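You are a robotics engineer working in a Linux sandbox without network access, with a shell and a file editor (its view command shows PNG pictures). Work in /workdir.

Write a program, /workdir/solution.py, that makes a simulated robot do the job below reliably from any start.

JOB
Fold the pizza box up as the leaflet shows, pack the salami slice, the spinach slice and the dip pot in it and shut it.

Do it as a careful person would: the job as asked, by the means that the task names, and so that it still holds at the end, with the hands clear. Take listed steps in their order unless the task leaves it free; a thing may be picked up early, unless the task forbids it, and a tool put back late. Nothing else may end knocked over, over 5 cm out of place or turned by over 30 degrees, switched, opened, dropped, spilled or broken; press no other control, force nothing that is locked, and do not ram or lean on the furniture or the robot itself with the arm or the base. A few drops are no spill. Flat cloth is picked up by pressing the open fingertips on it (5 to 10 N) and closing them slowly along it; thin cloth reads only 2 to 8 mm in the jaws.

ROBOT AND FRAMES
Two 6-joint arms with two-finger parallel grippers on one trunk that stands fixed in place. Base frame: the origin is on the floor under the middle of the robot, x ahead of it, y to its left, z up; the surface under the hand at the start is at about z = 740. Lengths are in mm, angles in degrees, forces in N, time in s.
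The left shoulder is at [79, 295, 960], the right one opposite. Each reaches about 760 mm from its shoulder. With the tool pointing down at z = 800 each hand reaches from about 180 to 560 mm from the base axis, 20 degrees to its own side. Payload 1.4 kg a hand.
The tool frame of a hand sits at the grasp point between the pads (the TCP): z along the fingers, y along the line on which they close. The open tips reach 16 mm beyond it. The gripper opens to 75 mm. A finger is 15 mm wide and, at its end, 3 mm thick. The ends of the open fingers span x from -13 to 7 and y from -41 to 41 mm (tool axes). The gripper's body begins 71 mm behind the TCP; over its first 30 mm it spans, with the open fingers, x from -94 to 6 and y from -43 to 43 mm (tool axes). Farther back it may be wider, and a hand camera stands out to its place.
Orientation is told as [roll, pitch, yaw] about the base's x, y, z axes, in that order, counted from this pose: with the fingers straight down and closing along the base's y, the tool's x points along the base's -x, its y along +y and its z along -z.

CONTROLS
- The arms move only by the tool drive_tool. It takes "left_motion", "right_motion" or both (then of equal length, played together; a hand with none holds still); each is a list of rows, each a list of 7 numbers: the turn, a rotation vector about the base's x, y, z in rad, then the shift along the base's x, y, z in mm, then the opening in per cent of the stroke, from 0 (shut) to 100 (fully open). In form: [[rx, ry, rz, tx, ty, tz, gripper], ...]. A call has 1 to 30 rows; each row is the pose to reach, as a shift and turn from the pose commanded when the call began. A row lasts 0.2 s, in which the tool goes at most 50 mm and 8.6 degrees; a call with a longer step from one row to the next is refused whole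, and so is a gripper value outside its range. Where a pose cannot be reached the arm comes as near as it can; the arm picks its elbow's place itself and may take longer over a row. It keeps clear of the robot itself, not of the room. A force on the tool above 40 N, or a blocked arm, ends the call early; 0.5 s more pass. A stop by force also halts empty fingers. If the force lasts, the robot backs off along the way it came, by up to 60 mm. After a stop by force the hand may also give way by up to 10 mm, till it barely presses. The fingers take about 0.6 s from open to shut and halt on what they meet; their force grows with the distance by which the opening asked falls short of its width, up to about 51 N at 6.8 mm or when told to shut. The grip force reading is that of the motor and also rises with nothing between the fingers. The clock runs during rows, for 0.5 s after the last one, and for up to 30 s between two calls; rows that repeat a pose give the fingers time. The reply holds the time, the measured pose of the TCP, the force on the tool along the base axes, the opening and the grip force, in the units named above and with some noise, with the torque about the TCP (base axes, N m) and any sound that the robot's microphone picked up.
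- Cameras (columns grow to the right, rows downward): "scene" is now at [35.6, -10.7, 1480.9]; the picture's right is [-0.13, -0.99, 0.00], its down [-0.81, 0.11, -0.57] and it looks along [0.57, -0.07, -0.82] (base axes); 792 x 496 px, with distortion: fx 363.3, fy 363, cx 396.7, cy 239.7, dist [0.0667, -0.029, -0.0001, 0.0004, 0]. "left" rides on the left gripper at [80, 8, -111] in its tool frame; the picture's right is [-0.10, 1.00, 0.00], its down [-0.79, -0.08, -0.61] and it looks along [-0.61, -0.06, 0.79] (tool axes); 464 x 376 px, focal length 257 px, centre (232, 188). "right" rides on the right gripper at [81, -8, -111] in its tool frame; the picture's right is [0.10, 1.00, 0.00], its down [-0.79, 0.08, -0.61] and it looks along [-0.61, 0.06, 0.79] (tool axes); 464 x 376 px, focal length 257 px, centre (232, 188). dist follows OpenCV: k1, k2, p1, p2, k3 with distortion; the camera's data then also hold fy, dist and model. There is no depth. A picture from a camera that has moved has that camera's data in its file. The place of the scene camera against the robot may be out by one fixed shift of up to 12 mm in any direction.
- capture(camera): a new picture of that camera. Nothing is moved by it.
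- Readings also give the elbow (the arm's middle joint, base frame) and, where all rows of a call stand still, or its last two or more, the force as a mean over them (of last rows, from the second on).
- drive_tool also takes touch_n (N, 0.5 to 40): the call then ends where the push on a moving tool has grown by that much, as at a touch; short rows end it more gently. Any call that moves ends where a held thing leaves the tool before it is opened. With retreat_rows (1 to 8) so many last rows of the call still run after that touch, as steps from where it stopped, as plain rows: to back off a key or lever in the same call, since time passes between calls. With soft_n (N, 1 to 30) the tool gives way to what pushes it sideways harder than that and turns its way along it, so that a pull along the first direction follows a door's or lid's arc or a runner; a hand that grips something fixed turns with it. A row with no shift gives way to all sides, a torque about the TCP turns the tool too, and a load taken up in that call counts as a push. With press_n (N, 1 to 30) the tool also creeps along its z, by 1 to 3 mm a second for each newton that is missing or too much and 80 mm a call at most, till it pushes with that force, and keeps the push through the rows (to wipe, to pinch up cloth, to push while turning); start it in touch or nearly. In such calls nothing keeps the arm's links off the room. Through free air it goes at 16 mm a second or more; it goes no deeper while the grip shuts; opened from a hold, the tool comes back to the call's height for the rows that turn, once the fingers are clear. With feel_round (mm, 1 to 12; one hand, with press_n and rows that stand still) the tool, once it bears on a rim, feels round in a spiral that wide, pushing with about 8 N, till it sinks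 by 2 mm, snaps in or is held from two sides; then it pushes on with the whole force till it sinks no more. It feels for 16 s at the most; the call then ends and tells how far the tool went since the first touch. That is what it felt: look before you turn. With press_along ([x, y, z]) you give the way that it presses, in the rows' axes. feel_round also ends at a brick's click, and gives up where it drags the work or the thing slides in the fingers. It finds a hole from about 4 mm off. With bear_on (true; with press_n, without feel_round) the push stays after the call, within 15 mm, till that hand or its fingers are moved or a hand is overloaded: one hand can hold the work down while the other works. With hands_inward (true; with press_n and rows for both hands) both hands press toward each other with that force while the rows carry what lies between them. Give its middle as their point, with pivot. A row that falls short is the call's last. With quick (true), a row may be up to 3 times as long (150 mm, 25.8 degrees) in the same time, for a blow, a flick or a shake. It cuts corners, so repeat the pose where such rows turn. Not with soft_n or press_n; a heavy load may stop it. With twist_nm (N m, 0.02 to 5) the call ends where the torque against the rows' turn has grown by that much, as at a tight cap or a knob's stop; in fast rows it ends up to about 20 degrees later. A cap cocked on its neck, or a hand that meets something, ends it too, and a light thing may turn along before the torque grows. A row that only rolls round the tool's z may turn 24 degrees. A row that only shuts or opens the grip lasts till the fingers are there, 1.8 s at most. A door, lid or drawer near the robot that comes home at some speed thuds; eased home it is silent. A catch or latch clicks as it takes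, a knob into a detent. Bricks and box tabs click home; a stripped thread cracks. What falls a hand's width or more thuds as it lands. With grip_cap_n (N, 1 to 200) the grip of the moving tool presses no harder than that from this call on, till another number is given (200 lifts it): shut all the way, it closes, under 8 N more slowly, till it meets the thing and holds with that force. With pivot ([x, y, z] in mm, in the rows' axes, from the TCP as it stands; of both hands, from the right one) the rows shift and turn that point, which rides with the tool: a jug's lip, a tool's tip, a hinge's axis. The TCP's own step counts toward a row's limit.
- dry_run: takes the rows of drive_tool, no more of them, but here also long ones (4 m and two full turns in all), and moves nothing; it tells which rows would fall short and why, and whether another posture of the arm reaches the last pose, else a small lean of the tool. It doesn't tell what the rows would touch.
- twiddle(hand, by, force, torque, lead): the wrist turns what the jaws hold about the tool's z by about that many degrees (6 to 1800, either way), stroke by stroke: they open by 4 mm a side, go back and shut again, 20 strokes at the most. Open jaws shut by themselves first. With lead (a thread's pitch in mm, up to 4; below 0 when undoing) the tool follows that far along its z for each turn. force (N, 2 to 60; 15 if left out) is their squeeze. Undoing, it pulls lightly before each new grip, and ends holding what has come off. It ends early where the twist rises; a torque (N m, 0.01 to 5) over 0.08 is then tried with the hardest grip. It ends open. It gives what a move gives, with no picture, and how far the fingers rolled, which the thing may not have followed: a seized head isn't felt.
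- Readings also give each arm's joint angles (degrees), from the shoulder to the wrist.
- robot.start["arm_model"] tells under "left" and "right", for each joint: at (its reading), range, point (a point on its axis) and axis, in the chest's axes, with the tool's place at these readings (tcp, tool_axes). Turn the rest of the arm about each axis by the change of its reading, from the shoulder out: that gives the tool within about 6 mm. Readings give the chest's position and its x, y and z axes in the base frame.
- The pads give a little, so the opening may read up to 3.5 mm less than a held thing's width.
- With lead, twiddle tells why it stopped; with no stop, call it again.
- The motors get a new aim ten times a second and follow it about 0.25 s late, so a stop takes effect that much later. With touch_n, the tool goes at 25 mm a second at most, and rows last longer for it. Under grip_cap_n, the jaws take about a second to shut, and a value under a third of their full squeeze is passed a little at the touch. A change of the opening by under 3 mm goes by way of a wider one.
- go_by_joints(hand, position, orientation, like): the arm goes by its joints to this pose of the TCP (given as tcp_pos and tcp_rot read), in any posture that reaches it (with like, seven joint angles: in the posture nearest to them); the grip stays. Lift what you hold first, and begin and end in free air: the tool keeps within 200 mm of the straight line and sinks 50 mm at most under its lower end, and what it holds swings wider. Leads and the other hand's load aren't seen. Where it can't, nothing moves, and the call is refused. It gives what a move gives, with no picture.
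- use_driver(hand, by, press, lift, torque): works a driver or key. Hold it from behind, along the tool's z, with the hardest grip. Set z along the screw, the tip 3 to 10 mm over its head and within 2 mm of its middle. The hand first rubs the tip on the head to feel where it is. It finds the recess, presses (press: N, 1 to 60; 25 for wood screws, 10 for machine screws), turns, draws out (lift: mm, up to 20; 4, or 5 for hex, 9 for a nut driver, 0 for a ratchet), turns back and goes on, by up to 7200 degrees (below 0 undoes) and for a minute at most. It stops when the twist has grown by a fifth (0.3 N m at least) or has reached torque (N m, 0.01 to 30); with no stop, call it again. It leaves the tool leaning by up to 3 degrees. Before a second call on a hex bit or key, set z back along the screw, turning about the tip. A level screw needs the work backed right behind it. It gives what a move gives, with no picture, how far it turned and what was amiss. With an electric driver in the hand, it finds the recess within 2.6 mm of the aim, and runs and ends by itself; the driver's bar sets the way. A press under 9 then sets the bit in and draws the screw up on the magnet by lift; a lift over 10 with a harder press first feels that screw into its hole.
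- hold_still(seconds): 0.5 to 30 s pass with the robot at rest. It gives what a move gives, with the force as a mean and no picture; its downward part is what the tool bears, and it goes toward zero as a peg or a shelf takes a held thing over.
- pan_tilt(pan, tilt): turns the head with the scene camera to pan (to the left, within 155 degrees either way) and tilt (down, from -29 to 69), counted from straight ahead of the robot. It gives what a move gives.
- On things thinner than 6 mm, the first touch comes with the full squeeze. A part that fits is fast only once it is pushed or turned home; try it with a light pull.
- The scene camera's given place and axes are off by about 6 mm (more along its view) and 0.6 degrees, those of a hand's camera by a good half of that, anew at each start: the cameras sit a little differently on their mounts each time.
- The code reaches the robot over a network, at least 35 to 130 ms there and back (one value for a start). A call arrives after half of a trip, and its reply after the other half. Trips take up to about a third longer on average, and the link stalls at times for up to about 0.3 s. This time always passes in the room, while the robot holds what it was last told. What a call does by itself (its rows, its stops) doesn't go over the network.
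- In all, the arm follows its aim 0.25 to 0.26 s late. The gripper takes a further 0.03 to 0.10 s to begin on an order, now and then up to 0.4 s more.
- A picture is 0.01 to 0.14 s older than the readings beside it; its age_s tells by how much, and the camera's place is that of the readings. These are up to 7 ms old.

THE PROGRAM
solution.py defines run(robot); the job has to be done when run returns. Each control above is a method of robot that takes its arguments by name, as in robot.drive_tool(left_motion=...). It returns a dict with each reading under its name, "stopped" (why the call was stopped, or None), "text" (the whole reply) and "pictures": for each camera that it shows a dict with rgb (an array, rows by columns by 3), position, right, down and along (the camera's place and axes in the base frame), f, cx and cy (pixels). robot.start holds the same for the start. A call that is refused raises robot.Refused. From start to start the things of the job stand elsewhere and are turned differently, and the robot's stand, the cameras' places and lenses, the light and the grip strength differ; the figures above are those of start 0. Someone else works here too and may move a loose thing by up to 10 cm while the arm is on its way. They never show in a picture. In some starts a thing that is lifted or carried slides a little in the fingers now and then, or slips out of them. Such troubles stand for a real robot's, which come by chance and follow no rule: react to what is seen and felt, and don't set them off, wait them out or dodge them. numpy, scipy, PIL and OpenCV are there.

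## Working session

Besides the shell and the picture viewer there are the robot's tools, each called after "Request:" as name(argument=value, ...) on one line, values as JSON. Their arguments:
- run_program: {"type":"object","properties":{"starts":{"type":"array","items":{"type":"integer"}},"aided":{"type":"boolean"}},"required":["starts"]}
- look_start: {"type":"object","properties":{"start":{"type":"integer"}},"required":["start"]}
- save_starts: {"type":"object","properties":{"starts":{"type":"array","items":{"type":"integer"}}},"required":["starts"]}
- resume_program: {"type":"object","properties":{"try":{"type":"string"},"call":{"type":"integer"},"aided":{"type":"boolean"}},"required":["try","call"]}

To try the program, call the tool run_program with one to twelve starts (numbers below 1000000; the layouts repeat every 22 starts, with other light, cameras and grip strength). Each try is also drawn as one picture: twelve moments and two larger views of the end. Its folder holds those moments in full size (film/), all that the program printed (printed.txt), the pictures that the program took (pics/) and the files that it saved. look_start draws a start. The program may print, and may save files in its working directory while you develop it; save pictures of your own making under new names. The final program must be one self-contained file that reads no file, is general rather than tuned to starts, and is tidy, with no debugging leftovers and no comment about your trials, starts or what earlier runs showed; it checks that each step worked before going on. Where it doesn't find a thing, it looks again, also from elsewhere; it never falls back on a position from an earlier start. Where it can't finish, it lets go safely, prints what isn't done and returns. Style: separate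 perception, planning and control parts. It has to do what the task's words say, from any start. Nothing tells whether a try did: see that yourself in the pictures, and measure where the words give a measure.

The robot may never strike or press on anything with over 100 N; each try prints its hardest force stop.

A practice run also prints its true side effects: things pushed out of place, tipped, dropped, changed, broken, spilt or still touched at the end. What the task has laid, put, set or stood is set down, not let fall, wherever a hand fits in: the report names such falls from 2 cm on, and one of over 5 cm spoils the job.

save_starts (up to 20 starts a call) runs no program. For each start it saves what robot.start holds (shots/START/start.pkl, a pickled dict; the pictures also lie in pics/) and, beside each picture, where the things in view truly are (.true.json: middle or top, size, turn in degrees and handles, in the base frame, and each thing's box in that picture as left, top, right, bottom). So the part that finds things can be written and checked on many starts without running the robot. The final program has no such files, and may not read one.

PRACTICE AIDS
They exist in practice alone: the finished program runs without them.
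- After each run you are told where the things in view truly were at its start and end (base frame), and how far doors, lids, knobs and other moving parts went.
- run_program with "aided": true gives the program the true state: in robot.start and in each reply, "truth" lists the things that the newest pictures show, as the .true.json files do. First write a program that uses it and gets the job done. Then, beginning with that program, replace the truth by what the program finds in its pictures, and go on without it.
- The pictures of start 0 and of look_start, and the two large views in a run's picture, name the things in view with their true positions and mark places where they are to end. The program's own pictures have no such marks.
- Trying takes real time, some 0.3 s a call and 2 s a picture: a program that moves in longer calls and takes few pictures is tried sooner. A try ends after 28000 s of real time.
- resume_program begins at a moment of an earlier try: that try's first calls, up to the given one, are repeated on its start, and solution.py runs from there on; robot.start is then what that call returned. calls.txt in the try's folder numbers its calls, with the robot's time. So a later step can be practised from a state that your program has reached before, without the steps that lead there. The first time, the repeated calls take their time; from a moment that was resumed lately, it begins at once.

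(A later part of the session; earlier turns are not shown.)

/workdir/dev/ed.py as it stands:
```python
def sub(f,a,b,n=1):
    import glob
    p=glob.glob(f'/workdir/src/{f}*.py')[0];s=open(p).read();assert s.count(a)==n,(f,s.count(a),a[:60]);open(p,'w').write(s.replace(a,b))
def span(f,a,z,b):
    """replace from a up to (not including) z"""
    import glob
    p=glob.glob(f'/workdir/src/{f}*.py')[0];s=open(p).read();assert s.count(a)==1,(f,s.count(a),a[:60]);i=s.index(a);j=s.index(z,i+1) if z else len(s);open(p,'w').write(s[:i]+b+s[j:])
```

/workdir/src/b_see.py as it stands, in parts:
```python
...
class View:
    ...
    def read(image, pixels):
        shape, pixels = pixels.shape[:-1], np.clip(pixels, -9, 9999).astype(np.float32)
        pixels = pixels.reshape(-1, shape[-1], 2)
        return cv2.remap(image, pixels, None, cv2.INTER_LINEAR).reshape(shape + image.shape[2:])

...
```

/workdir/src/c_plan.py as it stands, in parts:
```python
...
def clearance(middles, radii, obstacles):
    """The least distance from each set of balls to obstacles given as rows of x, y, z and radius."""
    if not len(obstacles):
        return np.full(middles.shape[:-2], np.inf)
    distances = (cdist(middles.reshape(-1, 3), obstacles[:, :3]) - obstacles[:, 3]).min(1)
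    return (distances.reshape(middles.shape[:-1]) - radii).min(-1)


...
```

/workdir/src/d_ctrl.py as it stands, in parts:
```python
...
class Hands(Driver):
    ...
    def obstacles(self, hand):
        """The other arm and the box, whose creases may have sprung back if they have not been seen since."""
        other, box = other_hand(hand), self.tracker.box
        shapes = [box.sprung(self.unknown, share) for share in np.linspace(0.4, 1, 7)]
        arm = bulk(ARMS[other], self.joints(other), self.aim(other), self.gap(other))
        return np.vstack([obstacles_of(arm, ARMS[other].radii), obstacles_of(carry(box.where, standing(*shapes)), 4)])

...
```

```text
truly, at the start (base frame, mm): pizza box middle [391.0, 165.0, 741.0], turned 40.0 degrees; salami slice middle [681.0, -9.0, 760.0], turned 133.0 degrees; pizza box inside top [389.0, 166.0, 743.0], turned 40.0 degrees; spinach slice middle [612.0, -67.0, 760.0], turned 127.0 degrees; dip pot middle [547.0, -127.0, 762.0], turned 140.0 degrees; pizza box left side middle [302.0, 90.0, 741.0], turned to 0.0 degrees (shut 90.0, open 0.0); pizza box back wall middle [312.0, 258.0, 741.0], turned to -0.0 degrees (shut 90.0, open 0.0); pizza box left back ear middle [224.0, 182.0, 741.0], turned to 0.0 degrees (shut 90.0, open 0.0); pizza box front wall middle [469.0, 72.0, 741.0], turned to -0.0 degrees (shut 90.0, open 0.0); pizza box right side middle [479.0, 240.0, 741.0], turned to 0.0 degrees (shut 90.0, open 0.0); pizza box left front ear middle [381.0, -3.0, 741.0], turned to -0.0 degrees (shut 90.0, open 0.0); pizza box wall top middle [487.0, 51.0, 741.0], turned to -0.0 degrees (shut 90.0, open 0.0); pizza box right back ear middle [401.0, 332.0, 741.0], turned to 0.0 degrees (shut 90.0, open 0.0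); pizza box inner wall middle [505.0, 30.0, 741.0], turned to 0.0 degrees (shut 90.0, open 0.0); pizza box right front ear middle [558.0, 147.0, 741.0], turned to -0.0 degrees (shut 90.0, open 0.0); pizza box lid middle [237.0, 346.0, 741.0], turned to 0.0 degrees (shut 90.0, open 0.0)
truly, at the end (base frame, mm): pizza box middle [471.0, 86.0, 742.0], turned 33.0 degrees; salami slice middle [681.0, -9.0, 760.0], turned 133.0 degrees; pizza box inside top [470.0, 88.0, 743.0], turned 33.0 degrees; spinach slice middle [612.0, -67.0, 760.0], turned 127.0 degrees; dip pot middle [547.0, -127.0, 762.0], turned 140.0 degrees; pizza box left lid wing middle [267.0, 241.0, 761.0], turned to 84.7 degrees (shut 90.0, open 0.0); pizza box lid flap middle [288.0, 371.0, 759.0], turned to 59.2 degrees (shut 90.0, open 0.0); pizza box lid middle [343.0, 286.0, 741.0], turned to 0.1 degrees (shut 90.0, open 0.0); pizza box right lid wing middle [429.0, 345.0, 749.0], turned to 23.1 degrees (shut 90.0, open 0.0); pizza box left back ear middle [365.0, 131.0, 767.0], turned to 85.9 degrees (shut 90.0, open 0.0); pizza box leaflet middle [505.0, 475.0, 873.0], turned -43.0 degrees; pizza box back wall middle [406.0, 188.0, 742.0], turned to -0.1 degrees (shut 90.0, open 0.0); pizza box right back ear middle [475.0, 200.0, 767.0], turned to 88.4 degrees (shut 90.0, open 0.0); pizza box left side middle [394.0, 36.0, 766.0], turned to 88.6 degrees (shut 90.0, open 0.0); pizza box right side middle [549.0, 136.0, 766.0], turned to 88.6 degrees (shut 90.0, open 0.0); pizza box left front ear middle [469.0, -26.0, 767.0], turned to 89.6 degrees (shut 90.0, open 0.0)
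truly, parts that move: pizza box left side turns from 90 (shut) to 0 (open) degrees: 0 at the start, 0 to 141.3 on the way, 88.6 at the end; pizza box back wall turns from 90 (shut) to 0 (open) degrees: -0 at the start, -0.2 to 0.3 on the way, -0.1 at the end; pizza box left back ear turns from 90 (shut) to 0 (open) degrees: 0 at the start, -11.4 to 146.3 on the way, 85.9 at the end; pizza box front wall turns from 90 (shut) to 0 (open) degrees: -0 at the start, -0.2 to 90.5 on the way, 89.6 at the end; pizza box right side turns from 90 (shut) to 0 (open) degrees: 0 at the start, 0 to 142.8 on the way, 88.6 at the end; pizza box left front ear turns from 90 (shut) to 0 (open) degrees: -0 at the start, -11.1 to 144 on the way, 89.6 at the end; pizza box wall top turns from 90 (shut) to 0 (open) degrees: -0 at the start, -1.4 to 79.6 on the way, 76.8 at the end; pizza box right back ear turns from 90 (shut) to 0 (open) degrees: 0 at the start, -1.4 to 150.3 on the way, 88.4 at the end
Not done: fold the right lid wing, and what comes after it (it did not hold).

start 54: the program ran to its end; ended at 3155 s after 1193 calls; force stops 1, the hardest at 40 N; side effects: none; picture: runs/091_start54/film.png
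truly, at the start (base frame, mm): pizza box middle [363.0, 156.0, 741.0], turned 55.0 degrees; salami slice middle [501.0, -143.0, 760.0], turned -49.0 degrees; pizza box inside top [362.0, 157.0, 743.0], turned 55.0 degrees; spinach slice middle [572.0, -88.0, 760.0], turned -55.0 degrees; dip pot middle [638.0, -30.0, 762.0], turned -42.0 degrees; pizza box left side middle [296.0, 61.0, 741.0], turned to 0.0 degrees (shut 90.0, open 0.0); pizza box back wall middle [264.0, 226.0, 741.0], turned to -0.0 degrees (shut 90.0, open 0.0); pizza box left back ear middle [197.0, 131.0, 741.0], turned to 0.0 degrees (shut 90.0, open 0.0); pizza box right side middle [430.0, 251.0, 741.0], turned to 0.0 degrees (shut 90.0, open 0.0); pizza box front wall middle [462.0, 86.0, 741.0], turned to -0.0 degrees (shut 90.0, open 0.0); pizza box left front ear middle [396.0, -9.0, 741.0], turned to -0.0 degrees (shut 90.0, open 0.0); pizza box right back ear middle [331.0, 321.0, 741.0], turned to 0.0 degrees (shut 90.0, open 0.0); pizza box lid middle [169.0, 293.0, 741.0], turned to 0.0 degrees (shut 90.0, open 0.0); pizza box wall top middle [485.0, 70.0, 741.0], turned to -0.0 degrees (shut 90.0, open 0.0); pizza box left lid wing middle [105.0, 209.0, 741.0], turned to 0.0 degrees (shut 90.0, open 0.0); pizza box inner wall middle [507.0, 54.0, 741.0], turned to 0.0 degrees (shut 90.0, open 0.0)
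truly, at the end (base frame, mm): pizza box middle [395.0, 61.0, 741.0], turned 28.0 degrees; salami slice middle [344.0, 71.0, 753.0], turned 118.0 degrees; pizza box inside top [394.0, 63.0, 743.0], turned 28.0 degrees; spinach slice middle [420.0, 109.0, 753.0], turned -63.0 degrees; dip pot middle [421.0, 13.0, 755.0], turned -83.0 degrees; pizza box back wall middle [350.0, 148.0, 766.0], turned to 87.6 degrees (shut 90.0, open 0.0); pizza box leaflet middle [516.0, 435.0, 873.0], turned -54.0 degrees; pizza box left back ear middle [295.0, 114.0, 766.0], turned to 89.4 degrees (shut 90.0, open 0.0); pizza box lid middle [392.0, 67.0, 788.0], turned to 93.9 degrees (shut 90.0, open 0.0); pizza box left front ear middle [383.0, -51.0, 766.0], turned to 89.6 degrees (shut 90.0, open 0.0); pizza box right side middle [476.0, 104.0, 766.0], turned to 89.5 degrees (shut 90.0, open 0.0); pizza box wall top middle [438.0, -22.0, 791.0], turned to 77.3 degrees (shut 90.0, open 0.0); pizza box left lid wing middle [319.0, 26.0, 769.0], turned to 100.5 degrees (shut 90.0, open 0.0); pizza box left side middle [314.0, 19.0, 766.0], turned to 89.5 degrees (shut 90.0, open 0.0); pizza box front wall middle [440.0, -25.0, 766.0], turned to 89.6 degrees (shut 90.0, open 0.0); pizza box inner wall middle [436.0, -18.0, 768.0], turned to 101.9 degrees (shut 90.0, open 0.0)
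truly, parts that move: pizza box left side turns from 90 (shut) to 0 (open) degrees: 0 at the start, 0 to 141.3 on the way, 89.5 at the end; pizza box back wall turns from 90 (shut) to 0 (open) degrees: -0 at the start, -1.3 to 90.5 on the way, 87.6 at the end; pizza box left back ear turns from 90 (shut) to 0 (open) degrees: 0 at the start, -11.2 to 148.3 on the way, 89.4 at the end; pizza box right side turns from 90 (shut) to 0 (open) degrees: 0 at the start, 0 to 143.2 on the way, 89.5 at the end; pizza box front wall turns from 90 (shut) to 0 (open) degrees: -0 at the start, -2 to 90.7 on the way, 89.6 at the end; pizza box left front ear turns from 90 (shut) to 0 (open) degrees: -0 at the start, -10.9 to 143.6 on the way, 89.6 at the end; pizza box right back ear turns from 90 (shut) to 0 (open) degrees: 0 at the start, -15.3 to 141.4 on the way, 89.4 at the end; pizza box lid turns from 90 (shut) to 0 (open) degrees: 0 at the start, -0.2 to 93.9 on the way, 93.9 at the end
The box is folded, packed and shut.

start 68: the program ran to its end; ended at 2511 s after 936 calls; force stops 0; side effects: none; picture: runs/091_start68/film.png
truly, at the start (base frame, mm): pizza box middle [393.0, 113.0, 741.0], turned 47.0 degrees; salami slice middle [577.0, -106.0, 760.0], turned -117.0 degrees; pizza box inside top [391.0, 114.0, 743.0], turned 47.0 degrees; spinach slice middle [655.0, -151.0, 760.0], turned -123.0 degrees; dip pot middle [734.0, -191.0, 762.0], turned -110.0 degrees; pizza box back wall middle [304.0, 196.0, 741.0], turned to -0.0 degrees (shut 90.0, open 0.0); pizza box left back ear middle [225.0, 111.0, 741.0], turned to 0.0 degrees (shut 90.0, open 0.0); pizza box left side middle [313.0, 28.0, 741.0], turned to 0.0 degrees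 (shut 90.0, open 0.0); pizza box left front ear middle [402.0, -56.0, 741.0], turned to -0.0 degrees (shut 90.0, open 0.0); pizza box right back ear middle [384.0, 280.0, 741.0], turned to 0.0 degrees (shut 90.0, open 0.0); pizza box lid middle [220.0, 275.0, 741.0], turned to 0.0 degrees (shut 90.0, open 0.0); pizza box left lid wing middle [144.0, 200.0, 741.0], turned to 0.0 degrees (shut 90.0, open 0.0); pizza box right side middle [472.0, 197.0, 741.0], turned to 0.0 degrees (shut 90.0, open 0.0); pizza box front wall middle [481.0, 30.0, 741.0], turned to -0.0 degrees (shut 90.0, open 0.0); pizza box right lid wing middle [290.0, 355.0, 741.0], turned to 0.0 degrees (shut 90.0, open 0.0); pizza box wall top middle [501.0, 10.0, 741.0], turned to -0.0 degrees (shut 90.0, open 0.0)
truly, at the end (base frame, mm): pizza box middle [394.0, 28.0, 741.0], turned 11.0 degrees; salami slice middle [346.0, 52.0, 753.0], turned -80.0 degrees; pizza box inside top [394.0, 30.0, 743.0], turned 11.0 degrees; spinach slice middle [432.0, 68.0, 753.0], turned -81.0 degrees; dip pot middle [405.0, -27.0, 755.0], turned -139.0 degrees; pizza box left back ear middle [313.0, 107.0, 766.0], turned to 89.4 degrees (shut 90.0, open 0.0); pizza box back wall middle [375.0, 124.0, 766.0], turned to 87.5 degrees (shut 90.0, open 0.0); pizza box wall top middle [412.0, -64.0, 791.0], turned to 77.6 degrees (shut 90.0, open 0.0); pizza box right back ear middle [439.0, 132.0, 766.0], turned to 89.4 degrees (shut 90.0, open 0.0); pizza box front wall middle [413.0, -67.0, 766.0], turned to 89.6 degrees (shut 90.0, open 0.0); pizza box leaflet middle [605.0, 340.0, 873.0], turned -40.0 degrees; pizza box inner wall middle [411.0, -60.0, 768.0], turned to 101.4 degrees (shut 90.0, open 0.0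); pizza box lid middle [393.0, 35.0, 788.0], turned to 93.9 degrees (shut 90.0, open 0.0); pizza box lid flap middle [411.0, -56.0, 766.0], turned to 85.8 degrees (shut 90.0, open 0.0); pizza box left lid wing middle [307.0, 15.0, 769.0], turned to 87.8 degrees (shut 90.0, open 0.0); pizza box left side middle [304.0, 10.0, 766.0], turned to 89.5 degrees (shut 90.0, open 0.0)
truly, parts that move: pizza box back wall turns from 90 (shut) to 0 (open) degrees: -0 at the start, -0.3 to 90.5 on the way, 87.5 at the end; pizza box left back ear turns from 90 (shut) to 0 (open) degrees: 0 at the start, -10.4 to 147 on the way, 89.4 at the end; pizza box left side turns from 90 (shut) to 0 (open) degrees: 0 at the start, 0 to 140.9 on the way, 89.5 at the end; pizza box left front ear turns from 90 (shut) to 0 (open) degrees: -0 at the start, -10.1 to 143.2 on the way, 89.6 at the end; pizza box right back ear turns from 90 (shut) to 0 (open) degrees: 0 at the start, -14.2 to 148.7 on the way, 89.4 at the end; pizza box lid turns from 90 (shut) to 0 (open) degrees: 0 at the start, -0.1 to 94 on the way, 93.9 at the end; pizza box left lid wing turns from 90 (shut) to 0 (open) degrees: 0 at the start, 0 to 153.6 on the way, 87.8 at the end; pizza box right side turns from 90 (shut) to 0 (open) degrees: 0 at the start, 0 to 142.7 on the way, 89.5 at the end
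The box is folded, packed and shut.

start 66: the program ran to its end; ended at 3191 s after 1241 calls; force stops 3, the hardest at 40 N; side effects: none; picture: runs/091_start66/film.png
truly, at the start (base frame, mm): pizza box middle [328.0, 199.0, 741.0], turned 45.0 degrees; salami slice middle [583.0, -88.0, 760.0], turned -50.0 degrees; pizza box inside top [327.0, 200.0, 743.0], turned 45.0 degrees; spinach slice middle [655.0, -33.0, 760.0], turned -56.0 degrees; dip pot middle [722.0, 24.0, 762.0], turned -43.0 degrees; pizza box front wall middle [414.0, 113.0, 741.0], turned to -0.0 degrees (shut 90.0, open 0.0); pizza box left front ear middle [333.0, 31.0, 741.0], turned to -0.0 degrees (shut 90.0, open 0.0); pizza box right side middle [411.0, 281.0, 741.0], turned to 0.0 degrees (shut 90.0, open 0.0); pizza box left side middle [246.0, 117.0, 741.0], turned to 0.0 degrees (shut 90.0, open 0.0); pizza box wall top middle [434.0, 94.0, 741.0], turned to -0.0 degrees (shut 90.0, open 0.0); pizza box back wall middle [243.0, 285.0, 741.0], turned to -0.0 degrees (shut 90.0, open 0.0); pizza box right front ear middle [497.0, 194.0, 741.0], turned to -0.0 degrees (shut 90.0, open 0.0); pizza box inner wall middle [453.0, 74.0, 741.0], turned to 0.0 degrees (shut 90.0, open 0.0); pizza box right back ear middle [325.0, 367.0, 741.0], turned to 0.0 degrees (shut 90.0, open 0.0); pizza box leaflet middle [551.0, 371.0, 873.0], turned -45.0 degrees; pizza box lid middle [161.0, 367.0, 741.0], turned to 0.0 degrees (shut 90.0, open 0.0)
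truly, at the end (base frame, mm): pizza box middle [410.0, 177.0, 741.0], turned 160.0 degrees; salami slice middle [366.0, 168.0, 753.0], turned -110.0 degrees; pizza box inside top [410.0, 175.0, 743.0], turned 160.0 degrees; spinach slice middle [665.0, -24.0, 760.0], turned -60.0 degrees; dip pot middle [736.0, 29.0, 762.0], turned -47.0 degrees; pizza box lid flap middle [335.0, -34.0, 945.0], turned to 51.0 degrees (shut 90.0, open 0.0); pizza box wall top middle [442.0, 265.0, 791.0], turned to 77.3 degrees (shut 90.0, open 0.0); pizza box right side middle [324.0, 208.0, 766.0], turned to 88.6 degrees (shut 90.0, open 0.0); pizza box right lid wing middle [271.0, 47.0, 861.0], turned to 88.8 degrees (shut 90.0, open 0.0); pizza box inner wall middle [441.0, 261.0, 768.0], turned to 101.7 degrees (shut 90.0, open 0.0); pizza box front wall middle [443.0, 268.0, 766.0], turned to 89.6 degrees (shut 90.0, open 0.0); pizza box leaflet middle [551.0, 371.0, 873.0], turned -45.0 degrees; pizza box right back ear middle [317.0, 109.0, 767.0], turned to 85.8 degrees (shut 90.0, open 0.0); pizza box left front ear middle [501.0, 243.0, 767.0], turned to 89.6 degrees (shut 90.0, open 0.0); pizza box lid middle [348.0, 4.0, 848.0], turned to 25.1 degrees (shut 90.0, open 0.0); pizza box left lid wing middle [436.0, -12.0, 861.0], turned to 87.5 degrees (shut 90.0, open 0.0)
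truly, parts that move: pizza box front wall turns from 90 (shut) to 0 (open) degrees: -0 at the start, -1.1 to 90.6 on the way, 89.6 at the end; pizza box left front ear turns from 90 (shut) to 0 (open) degrees: -0 at the start, -13.1 to 143.1 on the way, 89.6 at the end; pizza box right side turns from 90 (shut) to 0 (open) degrees: 0 at the start, 0 to 142.5 on the way, 88.6 at the end; pizza box left side turns from 90 (shut) to 0 (open) degrees: 0 at the start, 0 to 142.3 on the way, 88.6 at the end; pizza box wall top turns from 90 (shut) to 0 (open) degrees: -0 at the start, -2.4 to 79.9 on the way, 77.3 at the end; pizza box back wall turns from 90 (shut) to 0 (open) degrees: -0 at the start, -0.6 to 90.5 on the way, 34.2 at the end; pizza box right front ear turns from 90 (shut) to 0 (open) degrees: -0 at the start, -13.6 to 143.6 on the way, 89.6 at the end; pizza box inner wall turns from 90 (shut) to 0 (open) degrees: 0 at the start, 0 to 121.1 on the way, 101.7 at the end
Not done: pack the spinach slice, and what comes after it (the spinach slice cannot be reached).

start 72: the program ran to its end; ended at 3012 s after 1137 calls; force stops 0; side effects: none; picture: runs/091_start72/film.png
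truly, at the start (base frame, mm): pizza box middle [380.0, 190.0, 741.0], turned 80.0 degrees; salami slice middle [590.0, -153.0, 760.0], turned -20.0 degrees; pizza box inside top [378.0, 190.0, 743.0], turned 80.0 degrees; spinach slice middle [626.0, -70.0, 760.0], turned -26.0 degrees; dip pot middle [657.0, 13.0, 762.0], turned -13.0 degrees; pizza box back wall middle [260.0, 212.0, 741.0], turned to -0.0 degrees (shut 90.0, open 0.0); pizza box right side middle [401.0, 304.0, 741.0], turned to 0.0 degrees (shut 90.0, open 0.0); pizza box left side middle [358.0, 76.0, 741.0], turned to 0.0 degrees (shut 90.0, open 0.0); pizza box right back ear middle [282.0, 326.0, 741.0], turned to 0.0 degrees (shut 90.0, open 0.0); pizza box left back ear middle [240.0, 98.0, 741.0], turned to 0.0 degrees (shut 90.0, open 0.0); pizza box front wall middle [499.0, 168.0, 741.0], turned to -0.0 degrees (shut 90.0, open 0.0); pizza box wall top middle [526.0, 163.0, 741.0], turned to -0.0 degrees (shut 90.0, open 0.0); pizza box right front ear middle [521.0, 282.0, 741.0], turned to -0.0 degrees (shut 90.0, open 0.0); pizza box left front ear middle [479.0, 54.0, 741.0], turned to -0.0 degrees (shut 90.0, open 0.0); pizza box lid middle [146.0, 233.0, 741.0], turned to 0.0 degrees (shut 90.0, open 0.0); pizza box inner wall middle [553.0, 158.0, 741.0], turned to 0.0 degrees (shut 90.0, open 0.0)
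truly, at the end (base frame, mm): pizza box middle [425.0, 108.0, 741.0], turned 29.0 degrees; pizza box inside top [424.0, 109.0, 743.0], turned 29.0 degrees; pizza box back wall middle [377.0, 193.0, 766.0], turned to 87.5 degrees (shut 90.0, open 0.0); pizza box lid middle [422.0, 114.0, 789.0], turned to 93.5 degrees (shut 90.0, open 0.0); pizza box leaflet middle [513.0, 470.0, 873.0], turned -40.0 degrees; pizza box left lid wing middle [350.0, 70.0, 770.0], turned to 99.4 degrees (shut 90.0, open 0.0); pizza box left side middle [345.0, 63.0, 766.0], turned to 89.4 degrees (shut 90.0, open 0.0); pizza box right lid wing middle [499.0, 154.0, 769.0], turned to 90.1 degrees (shut 90.0, open 0.0); pizza box right side middle [505.0, 153.0, 766.0], turned to 89.4 degrees (shut 90.0, open 0.0); pizza box wall top middle [471.0, 26.0, 791.0], turned to 76.8 degrees (shut 90.0, open 0.0); pizza box lid flap middle [467.0, 34.0, 767.0], turned to 86.2 degrees (shut 90.0, open 0.0); pizza box inner wall middle [469.0, 30.0, 768.0], turned to 102.2 degrees (shut 90.0, open 0.0)
truly, parts that move: pizza box back wall turns from 90 (shut) to 0 (open) degrees: -0 at the start, -1.1 to 90.6 on the way, 87.5 at the end; pizza box right side turns from 90 (shut) to 0 (open) degrees: 0 at the start, 0 to 143 on the way, 89.4 at the end; pizza box left side turns from 90 (shut) to 0 (open) degrees: 0 at the start, 0 to 142.5 on the way, 89.4 at the end; pizza box right back ear turns from 90 (shut) to 0 (open) degrees: 0 at the start, -14.8 to 146.4 on the way, 89.8 at the end; pizza box left back ear turns from 90 (shut) to 0 (open) degrees: 0 at the start, -13.7 to 146.2 on the way, 89.4 at the end; pizza box front wall turns from 90 (shut) to 0 (open) degrees: -0 at the start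, -0.1 to 90.6 on the way, 89.6 at the end; pizza box wall top turns from 90 (shut) to 0 (open) degrees: -0 at the start, -0.6 to 80 on the way, 76.8 at the end; pizza box right front ear turns from 90 (shut) to 0 (open) degrees: -0 at the start, -14.5 to 143.1 on the way, 89.6 at the end
The box is folded, packed and shut.

start 79: the program ran to its end; ended at 2771 s after 1005 calls; force stops 0; side effects: none; picture: runs/091_start79/film.png
truly, at the start (base frame, mm): pizza box middle [392.0, 114.0, 741.0], turned 71.0 degrees; salami slice middle [686.0, 10.0, 760.0], turned 171.0 degrees; pizza box inside top [391.0, 115.0, 743.0], turned 71.0 degrees; spinach slice middle [668.0, -78.0, 760.0], turned 165.0 degrees; dip pot middle [654.0, -165.0, 762.0], turned 178.0 degrees; pizza box back wall middle [277.0, 154.0, 741.0], turned to -0.0 degrees (shut 90.0, open 0.0); pizza box left back ear middle [240.0, 44.0, 741.0], turned to 0.0 degrees (shut 90.0, open 0.0); pizza box left side middle [355.0, 4.0, 741.0], turned to 0.0 degrees (shut 90.0, open 0.0); pizza box right back ear middle [315.0, 263.0, 741.0], turned to 0.0 degrees (shut 90.0, open 0.0); pizza box right side middle [430.0, 224.0, 741.0], turned to 0.0 degrees (shut 90.0, open 0.0); pizza box lid middle [168.0, 191.0, 741.0], turned to -0.0 degrees (shut 90.0, open 0.0); pizza box left front ear middle [471.0, -35.0, 741.0], turned to -0.0 degrees (shut 90.0, open 0.0); pizza box left lid wing middle [130.0, 91.0, 741.0], turned to 0.0 degrees (shut 90.0, open 0.0); pizza box right lid wing middle [199.0, 293.0, 741.0], turned to 0.0 degrees (shut 90.0, open 0.0); pizza box front wall middle [507.0, 75.0, 741.0], turned to -0.0 degrees (shut 90.0, open 0.0); pizza box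 wall top middle [533.0, 66.0, 741.0], turned to -0.0 degrees (shut 90.0, open 0.0)
truly, at the end (base frame, mm): pizza box middle [411.0, 74.0, 741.0], turned 20.0 degrees; salami slice middle [441.0, 116.0, 753.0], turned -70.0 degrees; pizza box inside top [411.0, 75.0, 743.0], turned 20.0 degrees; spinach slice middle [363.0, 89.0, 753.0], turned -71.0 degrees; dip pot middle [429.0, 24.0, 755.0], turned 90.0 degrees; pizza box back wall middle [378.0, 166.0, 766.0], turned to 87.5 degrees (shut 90.0, open 0.0); pizza box left back ear middle [319.0, 140.0, 766.0], turned to 89.4 degrees (shut 90.0, open 0.0); pizza box right back ear middle [440.0, 183.0, 766.0], turned to 89.6 degrees (shut 90.0, open 0.0); pizza box lid middle [409.0, 81.0, 788.0], turned to 93.8 degrees (shut 90.0, open 0.0); pizza box leaflet middle [584.0, 441.0, 873.0], turned -30.0 degrees; pizza box left lid wing middle [331.0, 50.0, 769.0], turned to 100.6 degrees (shut 90.0, open 0.0); pizza box left side middle [325.0, 43.0, 766.0], turned to 89.5 degrees (shut 90.0, open 0.0); pizza box right side middle [498.0, 105.0, 766.0], turned to 89.5 degrees (shut 90.0, open 0.0); pizza box wall top middle [443.0, -14.0, 791.0], turned to 75.6 degrees (shut 90.0, open 0.0); pizza box front wall middle [444.0, -17.0, 766.0], turned to 89.6 degrees (shut 90.0, open 0.0); pizza box inner wall middle [441.0, -11.0, 768.0], turned to 103.3 degrees (shut 90.0, open 0.0)
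truly, parts that move: pizza box back wall turns from 90 (shut) to 0 (open) degrees: -0 at the start, -0.2 to 90.5 on the way, 87.5 at the end; pizza box left back ear turns from 90 (shut) to 0 (open) degrees: 0 at the start, -13.5 to 148.2 on the way, 89.4 at the end; pizza box left side turns from 90 (shut) to 0 (open) degrees: 0 at the start, 0 to 142.4 on the way, 89.5 at the end; pizza box right back ear turns from 90 (shut) to 0 (open) degrees: 0 at the start, -13.5 to 146.5 on the way, 89.6 at the end; pizza box right side turns from 90 (shut) to 0 (open) degrees: 0 at the start, 0 to 142.4 on the way, 89.5 at the end; pizza box lid turns from 90 (shut) to 0 (open) degrees: -0 at the start, -0.2 to 93.8 on the way, 93.8 at the end; pizza box left front ear turns from 90 (shut) to 0 (open) degrees: -0 at the start, -13.2 to 143.1 on the way, 89.6 at the end; pizza box left lid wing turns from 90 (shut) to 0 (open) degrees: 0 at the start, 0 to 170.5 on the way, 100.6 at the end
The box is folded, packed and shut.

start 53: the program ran to its end; ended at 2559 s after 958 calls; force stops 1, the hardest at 40 N; side effects: none; picture: runs/091_start53/film.png
truly, at the start (base frame, mm): pizza box middle [342.0, 168.0, 741.0], turned 25.0 degrees; salami slice middle [680.0, -197.0, 760.0], turned 70.0 degrees; pizza box inside top [342.0, 170.0, 743.0], turned 25.0 degrees; spinach slice middle [597.0, -162.0, 760.0], turned 64.0 degrees; dip pot middle [514.0, -132.0, 762.0], turned 77.0 degrees; pizza box left side middle [237.0, 119.0, 741.0], turned to 0.0 degrees (shut 90.0, open 0.0); pizza box front wall middle [393.0, 58.0, 741.0], turned to -0.0 degrees (shut 90.0, open 0.0); pizza box left front ear middle [289.0, 8.0, 741.0], turned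 to -0.0 degrees (shut 90.0, open 0.0); pizza box wall top middle [405.0, 33.0, 741.0], turned to -0.0 degrees (shut 90.0, open 0.0); pizza box inner wall middle [417.0, 8.0, 741.0], turned to 0.0 degrees (shut 90.0, open 0.0); pizza box back wall middle [291.0, 278.0, 741.0], turned to -0.0 degrees (shut 90.0, open 0.0); pizza box right side middle [448.0, 217.0, 741.0], turned to 0.0 degrees (shut 90.0, open 0.0); pizza box left back ear middle [186.0, 229.0, 741.0], turned to 0.0 degrees (shut 90.0, open 0.0); pizza box right front ear middle [499.0, 106.0, 741.0], turned to -0.0 degrees (shut 90.0, open 0.0); pizza box right back ear middle [397.0, 327.0, 741.0], turned to 0.0 degrees (shut 90.0, open 0.0); pizza box lid middle [242.0, 383.0, 741.0], turned to 0.0 degrees (shut 90.0, open 0.0)
truly, at the end (base frame, mm): pizza box middle [522.0, 76.0, 741.0], turned 28.0 degrees; salami slice middle [680.0, -197.0, 760.0], turned 70.0 degrees; pizza box inside top [522.0, 78.0, 743.0], turned 28.0 degrees; spinach slice middle [471.0, 82.0, 753.0], turned 117.0 degrees; dip pot middle [549.0, 28.0, 755.0], turned 38.0 degrees; pizza box lid flap middle [417.0, 277.0, 941.0], turned to 54.1 degrees (shut 90.0, open 0.0); pizza box left lid wing middle [366.0, 189.0, 857.0], turned to 91.8 degrees (shut 90.0, open 0.0); pizza box lid middle [436.0, 242.0, 844.0], turned to 28.0 degrees (shut 90.0, open 0.0); pizza box right lid wing middle [519.0, 269.0, 857.0], turned to 92.0 degrees (shut 90.0, open 0.0); pizza box left back ear middle [421.0, 130.0, 767.0], turned to 87.2 degrees (shut 90.0, open 0.0); pizza box back wall middle [468.0, 181.0, 754.0], turned to 30.5 degrees (shut 90.0, open 0.0); pizza box leaflet middle [589.0, 398.0, 873.0], turned -40.0 degrees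; pizza box right back ear middle [536.0, 189.0, 766.0], turned to 89.0 degrees (shut 90.0, open 0.0); pizza box left side middle [441.0, 34.0, 766.0], turned to 88.6 degrees (shut 90.0, open 0.0)
truly, parts that move: pizza box left side turns from 90 (shut) to 0 (open) degrees: 0 at the start, 0 to 143.3 on the way, 88.6 at the end; pizza box front wall turns from 90 (shut) to 0 (open) degrees: -0 at the start, -1 to 90.5 on the way, 89.6 at the end; pizza box left front ear turns from 90 (shut) to 0 (open) degrees: -0 at the start, -15.2 to 143.5 on the way, 89.6 at the end; pizza box wall top turns from 90 (shut) to 0 (open) degrees: -0 at the start, -2.5 to 80.3 on the way, 77.5 at the end; pizza box inner wall turns from 90 (shut) to 0 (open) degrees: 0 at the start, 0 to 122.1 on the way, 101.4 at the end; pizza box back wall turns from 90 (shut) to 0 (open) degrees: -0 at the start, -0.3 to 82.4 on the way, 30.5 at the end; pizza box right side turns from 90 (shut) to 0 (open) degrees: 0 at the start, 0 to 143.8 on the way, 89.1 at the end; pizza box left back ear turns from 90 (shut) to 0 (open) degrees: 0 at the start, -15.8 to 147.2 on the way, 87.2 at the end
Not done: pack the salami slice, and what comes after it (the salami slice cannot be reached).

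start 48: the program ran to its end; ended at 3507 s after 1334 calls; force stops 1, the hardest at 40 N; side effects: none; picture: runs/091_start48/film.png
truly, at the start (base frame, mm): pizza box middle [282.0, 148.0, 741.0], turned 56.0 degrees; salami slice middle [652.0, -135.0, 760.0], turned 66.0 degrees; pizza box inside top [281.0, 149.0, 743.0], turned 56.0 degrees; spinach slice middle [572.0, -94.0, 760.0], turned 60.0 degrees; dip pot middle [491.0, -59.0, 762.0], turned 73.0 degrees; pizza box right side middle [347.0, 245.0, 741.0], turned to 0.0 degrees (shut 90.0, open 0.0); pizza box right front ear middle [448.0, 176.0, 741.0], turned to -0.0 degrees (shut 90.0, open 0.0); pizza box front wall middle [383.0, 81.0, 741.0], turned to -0.0 degrees (shut 90.0, open 0.0); pizza box wall top middle [406.0, 65.0, 741.0], turned to -0.0 degrees (shut 90.0, open 0.0); pizza box inner wall middle [429.0, 50.0, 741.0], turned to 0.0 degrees (shut 90.0, open 0.0); pizza box leaflet middle [475.0, 394.0, 873.0], turned -42.0 degrees; pizza box right back ear middle [246.0, 312.0, 741.0], turned to 0.0 degrees (shut 90.0, open 0.0); pizza box back wall middle [181.0, 216.0, 741.0], turned to -0.0 degrees (shut 90.0, open 0.0); pizza box left side middle [217.0, 52.0, 741.0], turned to 0.0 degrees (shut 90.0, open 0.0); pizza box left front ear middle [319.0, -17.0, 741.0], turned to -0.0 degrees (shut 90.0, open 0.0); pizza box lid middle [85.0, 280.0, 741.0], turned to 0.0 degrees (shut 90.0, open 0.0)
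truly, at the end (base frame, mm): pizza box middle [358.0, 135.0, 741.0], turned 84.0 degrees; salami slice middle [652.0, -135.0, 760.0], turned 66.0 degrees; pizza box inside top [356.0, 135.0, 743.0], turned 84.0 degrees; spinach slice middle [572.0, -94.0, 760.0], turned 60.0 degrees; dip pot middle [491.0, -59.0, 762.0], turned 73.0 degrees; pizza box right side middle [367.0, 225.0, 766.0], turned to 91.1 degrees (shut 90.0, open 0.0); pizza box right back ear middle [270.0, 208.0, 765.0], turned to 86.6 degrees (shut 90.0, open 0.0); pizza box leaflet middle [492.0, 426.0, 873.0], turned -38.0 degrees; pizza box wall top middle [451.0, 125.0, 791.0], turned to 77.4 degrees (shut 90.0, open 0.0); pizza box right lid wing middle [127.0, 244.0, 761.0], turned to 97.3 degrees (shut 90.0, open 0.0); pizza box back wall middle [237.0, 147.0, 741.0], turned to -0.0 degrees (shut 90.0, open 0.0); pizza box inner wall middle [447.0, 126.0, 768.0], turned to 101.6 degrees (shut 90.0, open 0.0); pizza box front wall middle [454.0, 125.0, 766.0], turned to 89.6 degrees (shut 90.0, open 0.0); pizza box left back ear middle [256.0, 80.0, 767.0], turned to 85.7 degrees (shut 90.0, open 0.0); pizza box left side middle [348.0, 43.0, 766.0], turned to 88.6 degrees (shut 90.0, open 0.0); pizza box lid middle [122.0, 159.0, 741.0], turned to -0.0 degrees (shut 90.0, open 0.0)
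truly, parts that move: pizza box right side turns from 90 (shut) to 0 (open) degrees: 0 at the start, 0 to 141.3 on the way, 91.1 at the end; pizza box right front ear turns from 90 (shut) to 0 (open) degrees: -0 at the start, -10.8 to 139.8 on the way, 89.6 at the end; pizza box front wall turns from 90 (shut) to 0 (open) degrees: -0 at the start, -1.2 to 90.8 on the way, 89.6 at the end; pizza box wall top turns from 90 (shut) to 0 (open) degrees: -0 at the start, -3 to 80.3 on the way, 77.4 at the end; pizza box inner wall turns from 90 (shut) to 0 (open) degrees: 0 at the start, 0 to 124.8 on the way, 101.6 at the end; pizza box right back ear turns from 90 (shut) to 0 (open) degrees: 0 at the start, -11.1 to 148.3 on the way, 86.6 at the end; pizza box back wall turns from 90 (shut) to 0 (open) degrees: -0 at the start, -0.4 to 0.2 on the way, -0 at the end; pizza box left side turns from 90 (shut) to 0 (open) degrees: 0 at the start, 0 to 141.5 on the way, 88.6 at the end
Not done: raise the lid, and what comes after it (there is no place for the box at which the hands can do it).

start 56: the program ran to its end; ended at 3377 s after 1253 calls; force stops 2, the hardest at 40 N; side effects: none; picture: runs/091_start56/film.png
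truly, at the start (base frame, mm): pizza box middle [349.0, 164.0, 741.0], turned 65.0 degrees; salami slice middle [712.0, -8.0, 760.0], turned 137.0 degrees; pizza box inside top [348.0, 165.0, 743.0], turned 65.0 degrees; spinach slice middle [648.0, -70.0, 760.0], turned 131.0 degrees; dip pot middle [588.0, -135.0, 762.0], turned 144.0 degrees; pizza box right side middle [398.0, 270.0, 741.0], turned to 0.0 degrees (shut 90.0, open 0.0); pizza box front wall middle [459.0, 113.0, 741.0], turned to -0.0 degrees (shut 90.0, open 0.0); pizza box back wall middle [239.0, 215.0, 741.0], turned to -0.0 degrees (shut 90.0, open 0.0); pizza box right front ear middle [509.0, 218.0, 741.0], turned to -0.0 degrees (shut 90.0, open 0.0); pizza box right back ear middle [288.0, 320.0, 741.0], turned to 0.0 degrees (shut 90.0, open 0.0); pizza box wall top middle [485.0, 102.0, 741.0], turned to -0.0 degrees (shut 90.0, open 0.0); pizza box left side middle [301.0, 59.0, 741.0], turned to 0.0 degrees (shut 90.0, open 0.0); pizza box inner wall middle [510.0, 90.0, 741.0], turned to 0.0 degrees (shut 90.0, open 0.0); pizza box left front ear middle [412.0, 7.0, 741.0], turned to -0.0 degrees (shut 90.0, open 0.0); pizza box left back ear middle [191.0, 110.0, 741.0], turned to 0.0 degrees (shut 90.0, open 0.0); pizza box leaflet middle [517.0, 444.0, 873.0], turned -41.0 degrees
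truly, at the end (base frame, mm): pizza box inside top [391.0, 112.0, 743.0], turned 27.0 degrees; pizza box back wall middle [347.0, 197.0, 766.0], turned to 87.6 degrees (shut 90.0, open 0.0); pizza box lid middle [389.0, 117.0, 788.0], turned to 94.1 degrees (shut 90.0, open 0.0); pizza box leaflet middle [517.0, 444.0, 873.0], turned -41.0 degrees; pizza box right lid wing middle [464.0, 152.0, 769.0], turned to 100.6 degrees (shut 90.0, open 0.0); pizza box left lid wing middle [312.0, 74.0, 768.0], turned to 87.8 degrees (shut 90.0, open 0.0); pizza box right side middle [474.0, 152.0, 766.0], turned to 89.5 degrees (shut 90.0, open 0.0); pizza box left side middle [310.0, 69.0, 766.0], turned to 89.5 degrees (shut 90.0, open 0.0); pizza box wall top middle [435.0, 27.0, 791.0], turned to 77.1 degrees (shut 90.0, open 0.0); pizza box lid flap middle [431.0, 35.0, 765.0], turned to 85.6 degrees (shut 90.0, open 0.0); pizza box inner wall middle [433.0, 31.0, 768.0], turned to 101.8 degrees (shut 90.0, open 0.0); pizza box front wall middle [436.0, 24.0, 766.0], turned to 89.6 degrees (shut 90.0, open 0.0)
truly, parts that move: pizza box right side turns from 90 (shut) to 0 (open) degrees: 0 at the start, 0 to 143 on the way, 89.5 at the end; pizza box front wall turns from 90 (shut) to 0 (open) degrees: -0 at the start, -2.3 to 90.6 on the way, 89.6 at the end; pizza box back wall turns from 90 (shut) to 0 (open) degrees: -0 at the start, -1.4 to 90.5 on the way, 87.6 at the end; pizza box right front ear turns from 90 (shut) to 0 (open) degrees: -0 at the start, -14.6 to 143.2 on the way, 89.6 at the end; pizza box right back ear turns from 90 (shut) to 0 (open) degrees: 0 at the start, -14.9 to 144 on the way, 89.4 at the end; pizza box wall top turns from 90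 (shut) to 0 (open) degrees: -0 at the start, -4 to 79.9 on the way, 77.1 at the end; pizza box left side turns from 90 (shut) to 0 (open) degrees: 0 at the start, 0 to 142.3 on the way, 89.5 at the end; pizza box inner wall turns from 90 (shut) to 0 (open) degrees: 0 at the start, 0 to 121.4 on the way, 101.8 at the end
The box is folded, packed and shut.
```

```bash
cd /workdir/dev; free -m | head -2; cat /sys/fs/cgroup/memory.max 2>/dev/null; tail -5 ../runs/091_start49/printed.txt; tail -3 ../runs/091_start49/log.txt | cut -c1-200; tail -2 ../runs/091_start49/calls.txt | cut -c1-200; ls ../runs/091_start49 | grep -v state_; cat /tmp/pm1.txt /tmp/pm2.txt | sed 's/ROUTE[^ ]* //g; s/|ls.*|rlw[^|]*//; s/"The box is.*//' | cut -c1-300 | grep -v "^\(4\|12\|17\|20\|8\|5\|18\|11\|19\) "
```

```text
               total        used        free      shared  buff/cache   available
Mem:            3984         349        3604          13         266        3635
494 r g75/0 F-2,0,0 @-37,-120,133
M 495 l174/176~0 r214/224~1 l174/176~0 r214/224~1 err -0,2,1.1 rfe 85(85)
== 495 roll the front wall clock 1184
494 1184.2 s drive_tool
495 1184.3 s capture
calls.txt
film
film.png
log.txt
pics
printed.txt
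solution.py
13 |l: l4 |dip: r12 |spi: ST7[430,80,20] SLl9p r7 |sal: ST9[390,100,160] SLl9p l9 |l: r4 |l: l18 
1 |l: l7 |sal: r7 |spi: ST9[390,80,20] SLl9p r9 |dip: r5 |l: l10 |l: r19 
2 |l: ST8[390,0,10] SLl9p l7 |sal: r8 |spi: ST10[390,40,10] SLl9p r10 |dip: r7 |l: l11 |l: r18 
3 |l: ST12[430,200,120] SLl9p ST12[450,180,170] SLl9p r12 |sal: l7 |dip: l7 |spi: ST10[430,60,160] SLl9p l10 |l: r10 |l: l11 
6 |l: l9 |sal: ST8[410,80,20] SLl9p r8 |dip: r10 |spi: ST14[390,120,20] SLl9p r14 |l: l9 |l: l18 
7 |l: ST11[310,220,180] SLl9p r11 |sal: ST8[390,200,110] SLl9p l5 |spi: ST9[370,120,30] SLl9p r9 |dip: r16 |l: ST11[450,140,20] SLl9p l11 |l: l13 
9 |l: ST9[430,60,20] SLl9p l7 |dip: r12 |spi: r8 |sal: NONE RELAY0 NONE |sal: NONE RELAY0 NONE |sal: NONE RELAY0 NONE |sal: NONE RELAY0 NONE |sal: NONE RELAY0 NONE |sal: NONE RELAY0 NONE |sal: NONE RELAY0 NONE |sal: NONE RELAY0 NONE |sal: NONE RELAY0 NONE "Not done: pack the salami slice, and what c
0 |l: ST11[430,140,130] SLl9p ST11[410,140,170] SLl9p r11 |sal: ST9[390,40,150] SLl9p r9 |spi: l4 |dip: NONE RELAY0 NONE |dip: NONE RELAY0 NONE |dip: NONE RELAY0 NONE |dip: NONE RELAY0 NONE |dip: NONE RELAY0 NONE |dip: NONE RELAY0 NONE |dip: NONE RELAY0 NONE |dip: NONE RELAY0 NONE |dip: NONE RELAY0 
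10 |l: ST11[390,180,140] SLl9p ST11[310,220,180] SLl9p r10 |sal: l7 |dip: l11 |spi: l10 |l: ST11[390,160,110] SLl9p ST10[390,80,20] SLl9p l10 |l: r19 
14 |l: l10 |sal: r10 |dip: l9 |spi: ST9[430,200,-20] SLl9p l9 |l: ST12[430,120,20] SLl9p l12 |l: l19 
15 |l: l10 |dip: r12 |spi: r9 |sal: r8 |l: l11 |l: r19 
16 |l: ST8[390,80,10] SLl9p l7 |sal: r7 |dip: r11 |spi: ST11[390,-20,10] SLl9p r11 |l: l13 |l: r17 
21 |l: ST7[390,160,20] SLl9p l6 |sal: r8 |spi: r9 |dip: r10 |l: l8 |l: l11 
```

```bash
cd /workdir/dev; cat > ov <<'EOF'
#!/usr/bin/env python3
"""ov RUN: attempts per step"""
import sys,glob,re,itertools
for R in sorted(glob.glob('/workdir/runs/%03d_start*'%int(sys.argv[1]))):
    s=open(R+'/log.txt').read();T=re.findall(r'^== (\d+) (.*) clock',s,re.M)
    o=[]
    for k,g in itertools.groupby(T,lambda x:x[1]):
        g=list(g);o.append('%s%d'%((''.join(w[0] for w in k.split()[2:]) if ' ' in k else k)+':',len(g))+('@'+g[0][0] if len(g)>5 or k[0] in 'rp' else ''))
    print(R.split('start')[1],*o,'P%d'%len(re.findall('^(PRINT|TROUBLE)',s,re.M)))
EOF
chmod +x ov; ./ov 91; cat ../runs/091_start*/log.txt | grep -h "^PRINT\|^TROUBLE" | sed 's/row [0-9]*//; s/[0-9.]* N.*//; s/; the comm.*//; s/left \|right //g' | cut -c1-120 | sort | uniq -c | sort -rn | head -20
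```

```text
45 ls:5 rs:5 iw:4 lfe:1 rfe:8@257 P10
48 ls:7@24 rs:4 iw:2 lfe:1 rfe:2 fw:5@322 lbe:2 rbe:2 lf:7@545 llw:7@663 rlw:24@825 l:1@1230 P10
49 ls:5 rs:6@105 iw:13@197 lfe:1 rfe:2 fw:1@495 P1
51 ls:5 rs:5 iw:9@191 lfe:1 rfe:2 fw:1@414 lbe:1 rbe:1 lf:6@517 llw:7@631 rlw:8@759 l:1@892 pack0:4@925 pack1:1@982 pack2:1@1033 pack3:5@1059 P4
52 ls:5 rs:5 iw:10@182 lfe:1 rfe:2 fw:1@468 lbe:2 rbe:1 lf:4 llw:13@655 rlw:30@876 P12
53 ls:5 rs:7@94 iw:4 lfe:1 rfe:2 fw:1@320 lbe:2 rbe:8@427 lf:7@543 llw:6@672 rlw:5 l:1@850 pack0:2@882 pack1:1@911 pack2:9@938 P18
54 ls:7@24 rs:7@144 iw:3 lfe:1 rfe:2 fw:2@382 lbe:1 rbe:2 lf:5 llw:7@637 rlw:12@742 l:2@937 pack0:2@1034 pack1:1@1090 pack2:1@1116 pack3:4@1155 P5
56 ls:5 rs:7@104 iw:13@199 lfe:1 rfe:2 fw:1@542 lbe:2 rbe:2 lf:4 llw:6@752 rlw:10@843 l:2@993 pack0:2@1064 pack1:1@1112 pack2:2@1147 pack3:5@1195 P16
66 ls:5 rs:5 iw:10@169 lfe:1 rfe:2 fw:1@416 lbe:1 rbe:2 lf:6@550 llw:5 rlw:22@744 l:2@1125 pack0:2@1191 pack1:9@1222 P16
68 ls:5 rs:5 iw:4 lfe:1 rfe:2 fw:1@348 lbe:2 rbe:1 lf:4 llw:8@542 rlw:6@679 l:1@770 pack0:2@801 pack1:1@847 pack2:1@871 pack3:4@901 P5
72 ls:5 rs:5 iw:2 lfe:1 rfe:2 fw:1@315 lbe:2 rbe:2 lf:4 llw:14@548 rlw:10@770 l:2@924 pack0:2@988 pack1:1@1032 pack2:1@1059 pack3:4@1098 P3
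79 ls:6@26 rs:5 iw:2 lfe:1 rfe:2 fw:2@349 lbe:2 rbe:1 lf:4 llw:6@595 rlw:6@685 l:1@780 pack0:3@814 pack1:1@865 pack2:2@907 pack3:4@966 P4
     34 PRINT Trying to fold the inner wall: a move ended early: stopped in  (hand): the arm was blocked (hand on something outs
      9 TROUBLE the spinach slice cannot be reached
      9 TROUBLE the salami slice cannot be reached
      7 PRINT Trying to fold the front ear: a move ended early: out of reach.
      7 PRINT Trying to fold the back ear: a move ended early: stopped in  (hand): the arm was blocked (hand on something outsid
      6 PRINT Trying to fold the inner wall: a move ended early: stopped in  (hand): the arm was blocked
      6 PRINT The box is folded, packed and shut.
      5 PRINT
      4 PRINT Trying to fold the side: a move ended early: stopped in  (hand): the force on the tool passed its limit at 
      3 PRINT Trying to roll the front wall: a move ended early: out of reach.
      3 PRINT Trying to fold the lid wing: a move ended early: stopped in  (hand): the force on the tool passed its limit at 
      2 TROUBLE the box is not where it was
      2 TROUBLE a move ended early: out of reach
      2 PRINT Trying to raise the lid: a move ended early: stopped in  (hand): the force on the tool passed its limit at 
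      1 TROUBLE there is no place for the box at which the hands can do it
      1 TROUBLE the salami slice is not where it was
      1 TROUBLE the dip pot is not where it was
      1 PRINT Trying to shut the lid: a move ended early: out of reach.
      1 PRINT Trying to roll the front wall: the box is not where it was.
```

```bash
cd /workdir/dev; python3 - <<'EOF'
import sys;sys.path.insert(0,'/workdir/dev')
from ed import *
sub('c','''    distances = (cdist(middles.reshape(-1, 3), obstacles[:, :3]) - obstacles[:, 3]).min(1)
''','''    parts = np.array_split(middles.reshape(-1, 3), 1 + middles.size * len(obstacles) // 600000)
    distances = np.concatenate([(cdist(part, obstacles[:, :3]) - obstacles[:, 3]).min(1) for part in parts])
''')
EOF
ALL=1 ./lf 91 56 199 260 | cut -c1-190 | grep -v "^R \|^M " | head -32; cat cr.py
```

```text
== 199 fold the inner wall clock 515
A left 7.2 cost 0.0 0s
200 l g75/0 F0,6,0 @-2,-172,90
202 l g56/0 F1,-1,1 @-2,-179,10
203 l g56/0 F0,10,0 @-2,-178,9
204 l g55/0 F1,-1,19 @-1,-180,1
205 l g41/9 F0,1,16 @-1,-178,0 pb=346,153,65
206 l g41/8 F1,-6,17 @-1,-178,1 iw=2
207 l g41/9 F-1,1,17 @-2,-175,1 iw=4
208 l g41/9 F1,-6,16 @-1,-175,3 iw=8
209 l g0/44 F1,0,0 @-1,-162,8 iw=0 stopped in row 11 (left hand): the arm was blocked; the commanded pose is now the measured one
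PRINT Trying to fold the inner wall: a move ended early: stopped in row 11 (left hand): the arm was blocked; the commanded pose is now the measured one.
210 l g0/43 F1,-3,-1 @-1,-99,70 pb=345,153,65
211 l g75/0 F0,0,-1 @27,-72,121
214 l g75/0 F0,0,0 @118,98,328
215 r g75/0 F-1,2,-1 @-110,-156,176
== 217 fold the inner wall clock 554
A left 6.1 cost 0.0 0s
218 r g75/0 F1,0,0 @-424,-153,330
219 l g75/0 F0,2,0 @0,-172,89
221 l g56/0 F1,-6,-3 @-1,-179,12
222 l g56/0 F-1,0,0 @-3,-174,6
223 l g56/0 F0,2,1 @-3,-174,6
224 l g56/0 F1,-1,1 @-3,-175,5
225 l g56/0 F0,-3,0 @-2,-177,6
226 l g55/0 F0,4,18 @-2,-176,2
227 l g36/12 F0,0,16 @0,-181,-1 pb=348,152,65
228 l g36/11 F-1,5,17 @-1,-180,0 iw=2
229 l g36/11 F-1,2,18 @-1,-178,1 iw=4
230 l g36/11 F1,-6,17 @-1,-177,4 iw=8
231 l g0/1 F0,0,-1 @-2,-166,9 pb=349,151,65 iw=0 stopped in row 11 (left hand): the arm was blocked (hand on something outside); the commanded pose is now the measured on
PRINT Trying to fold the inner wall: a move ended early: stopped in row 11 (left hand): the arm was blocked (hand on something outside); the commanded pose is now the mea
from ea import *
D=[]
for R in sorted(sum([glob.glob('/workdir/runs/%s_start*'%a) for a in sys.argv[2:]],[])):
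    line=[];pn=''
    for t,E in attempts(R,sys.argv[1]):
        n=t[9:];A=[e['T'][n]['now'] if n in e['T'] else 0 for e in E]
        h=min(HANDS,key=lambda h:min(drv(e).tip(h)[2,3] for e in E[-14:]));ks=[k for k,e in enumerate(E) if drv(e).tip(h)[2,3]<TABLE+26 and e['o'][h+'_wrist_force'][2]>7]
        if n!=pn: line.append('|'+''.join(w[0] for w in n.split())+h[0]);pn=n
        if A[0]>27 or len(ks)<6: line.append('(%.0f)'%A[-1]);continue
        k=ks[-1];line.append('%.0f:%.0f>%.0f'%(drv(E[k-1]).gap(h),A[k-1],A[k]))
    print(R[-2:],*line)
```

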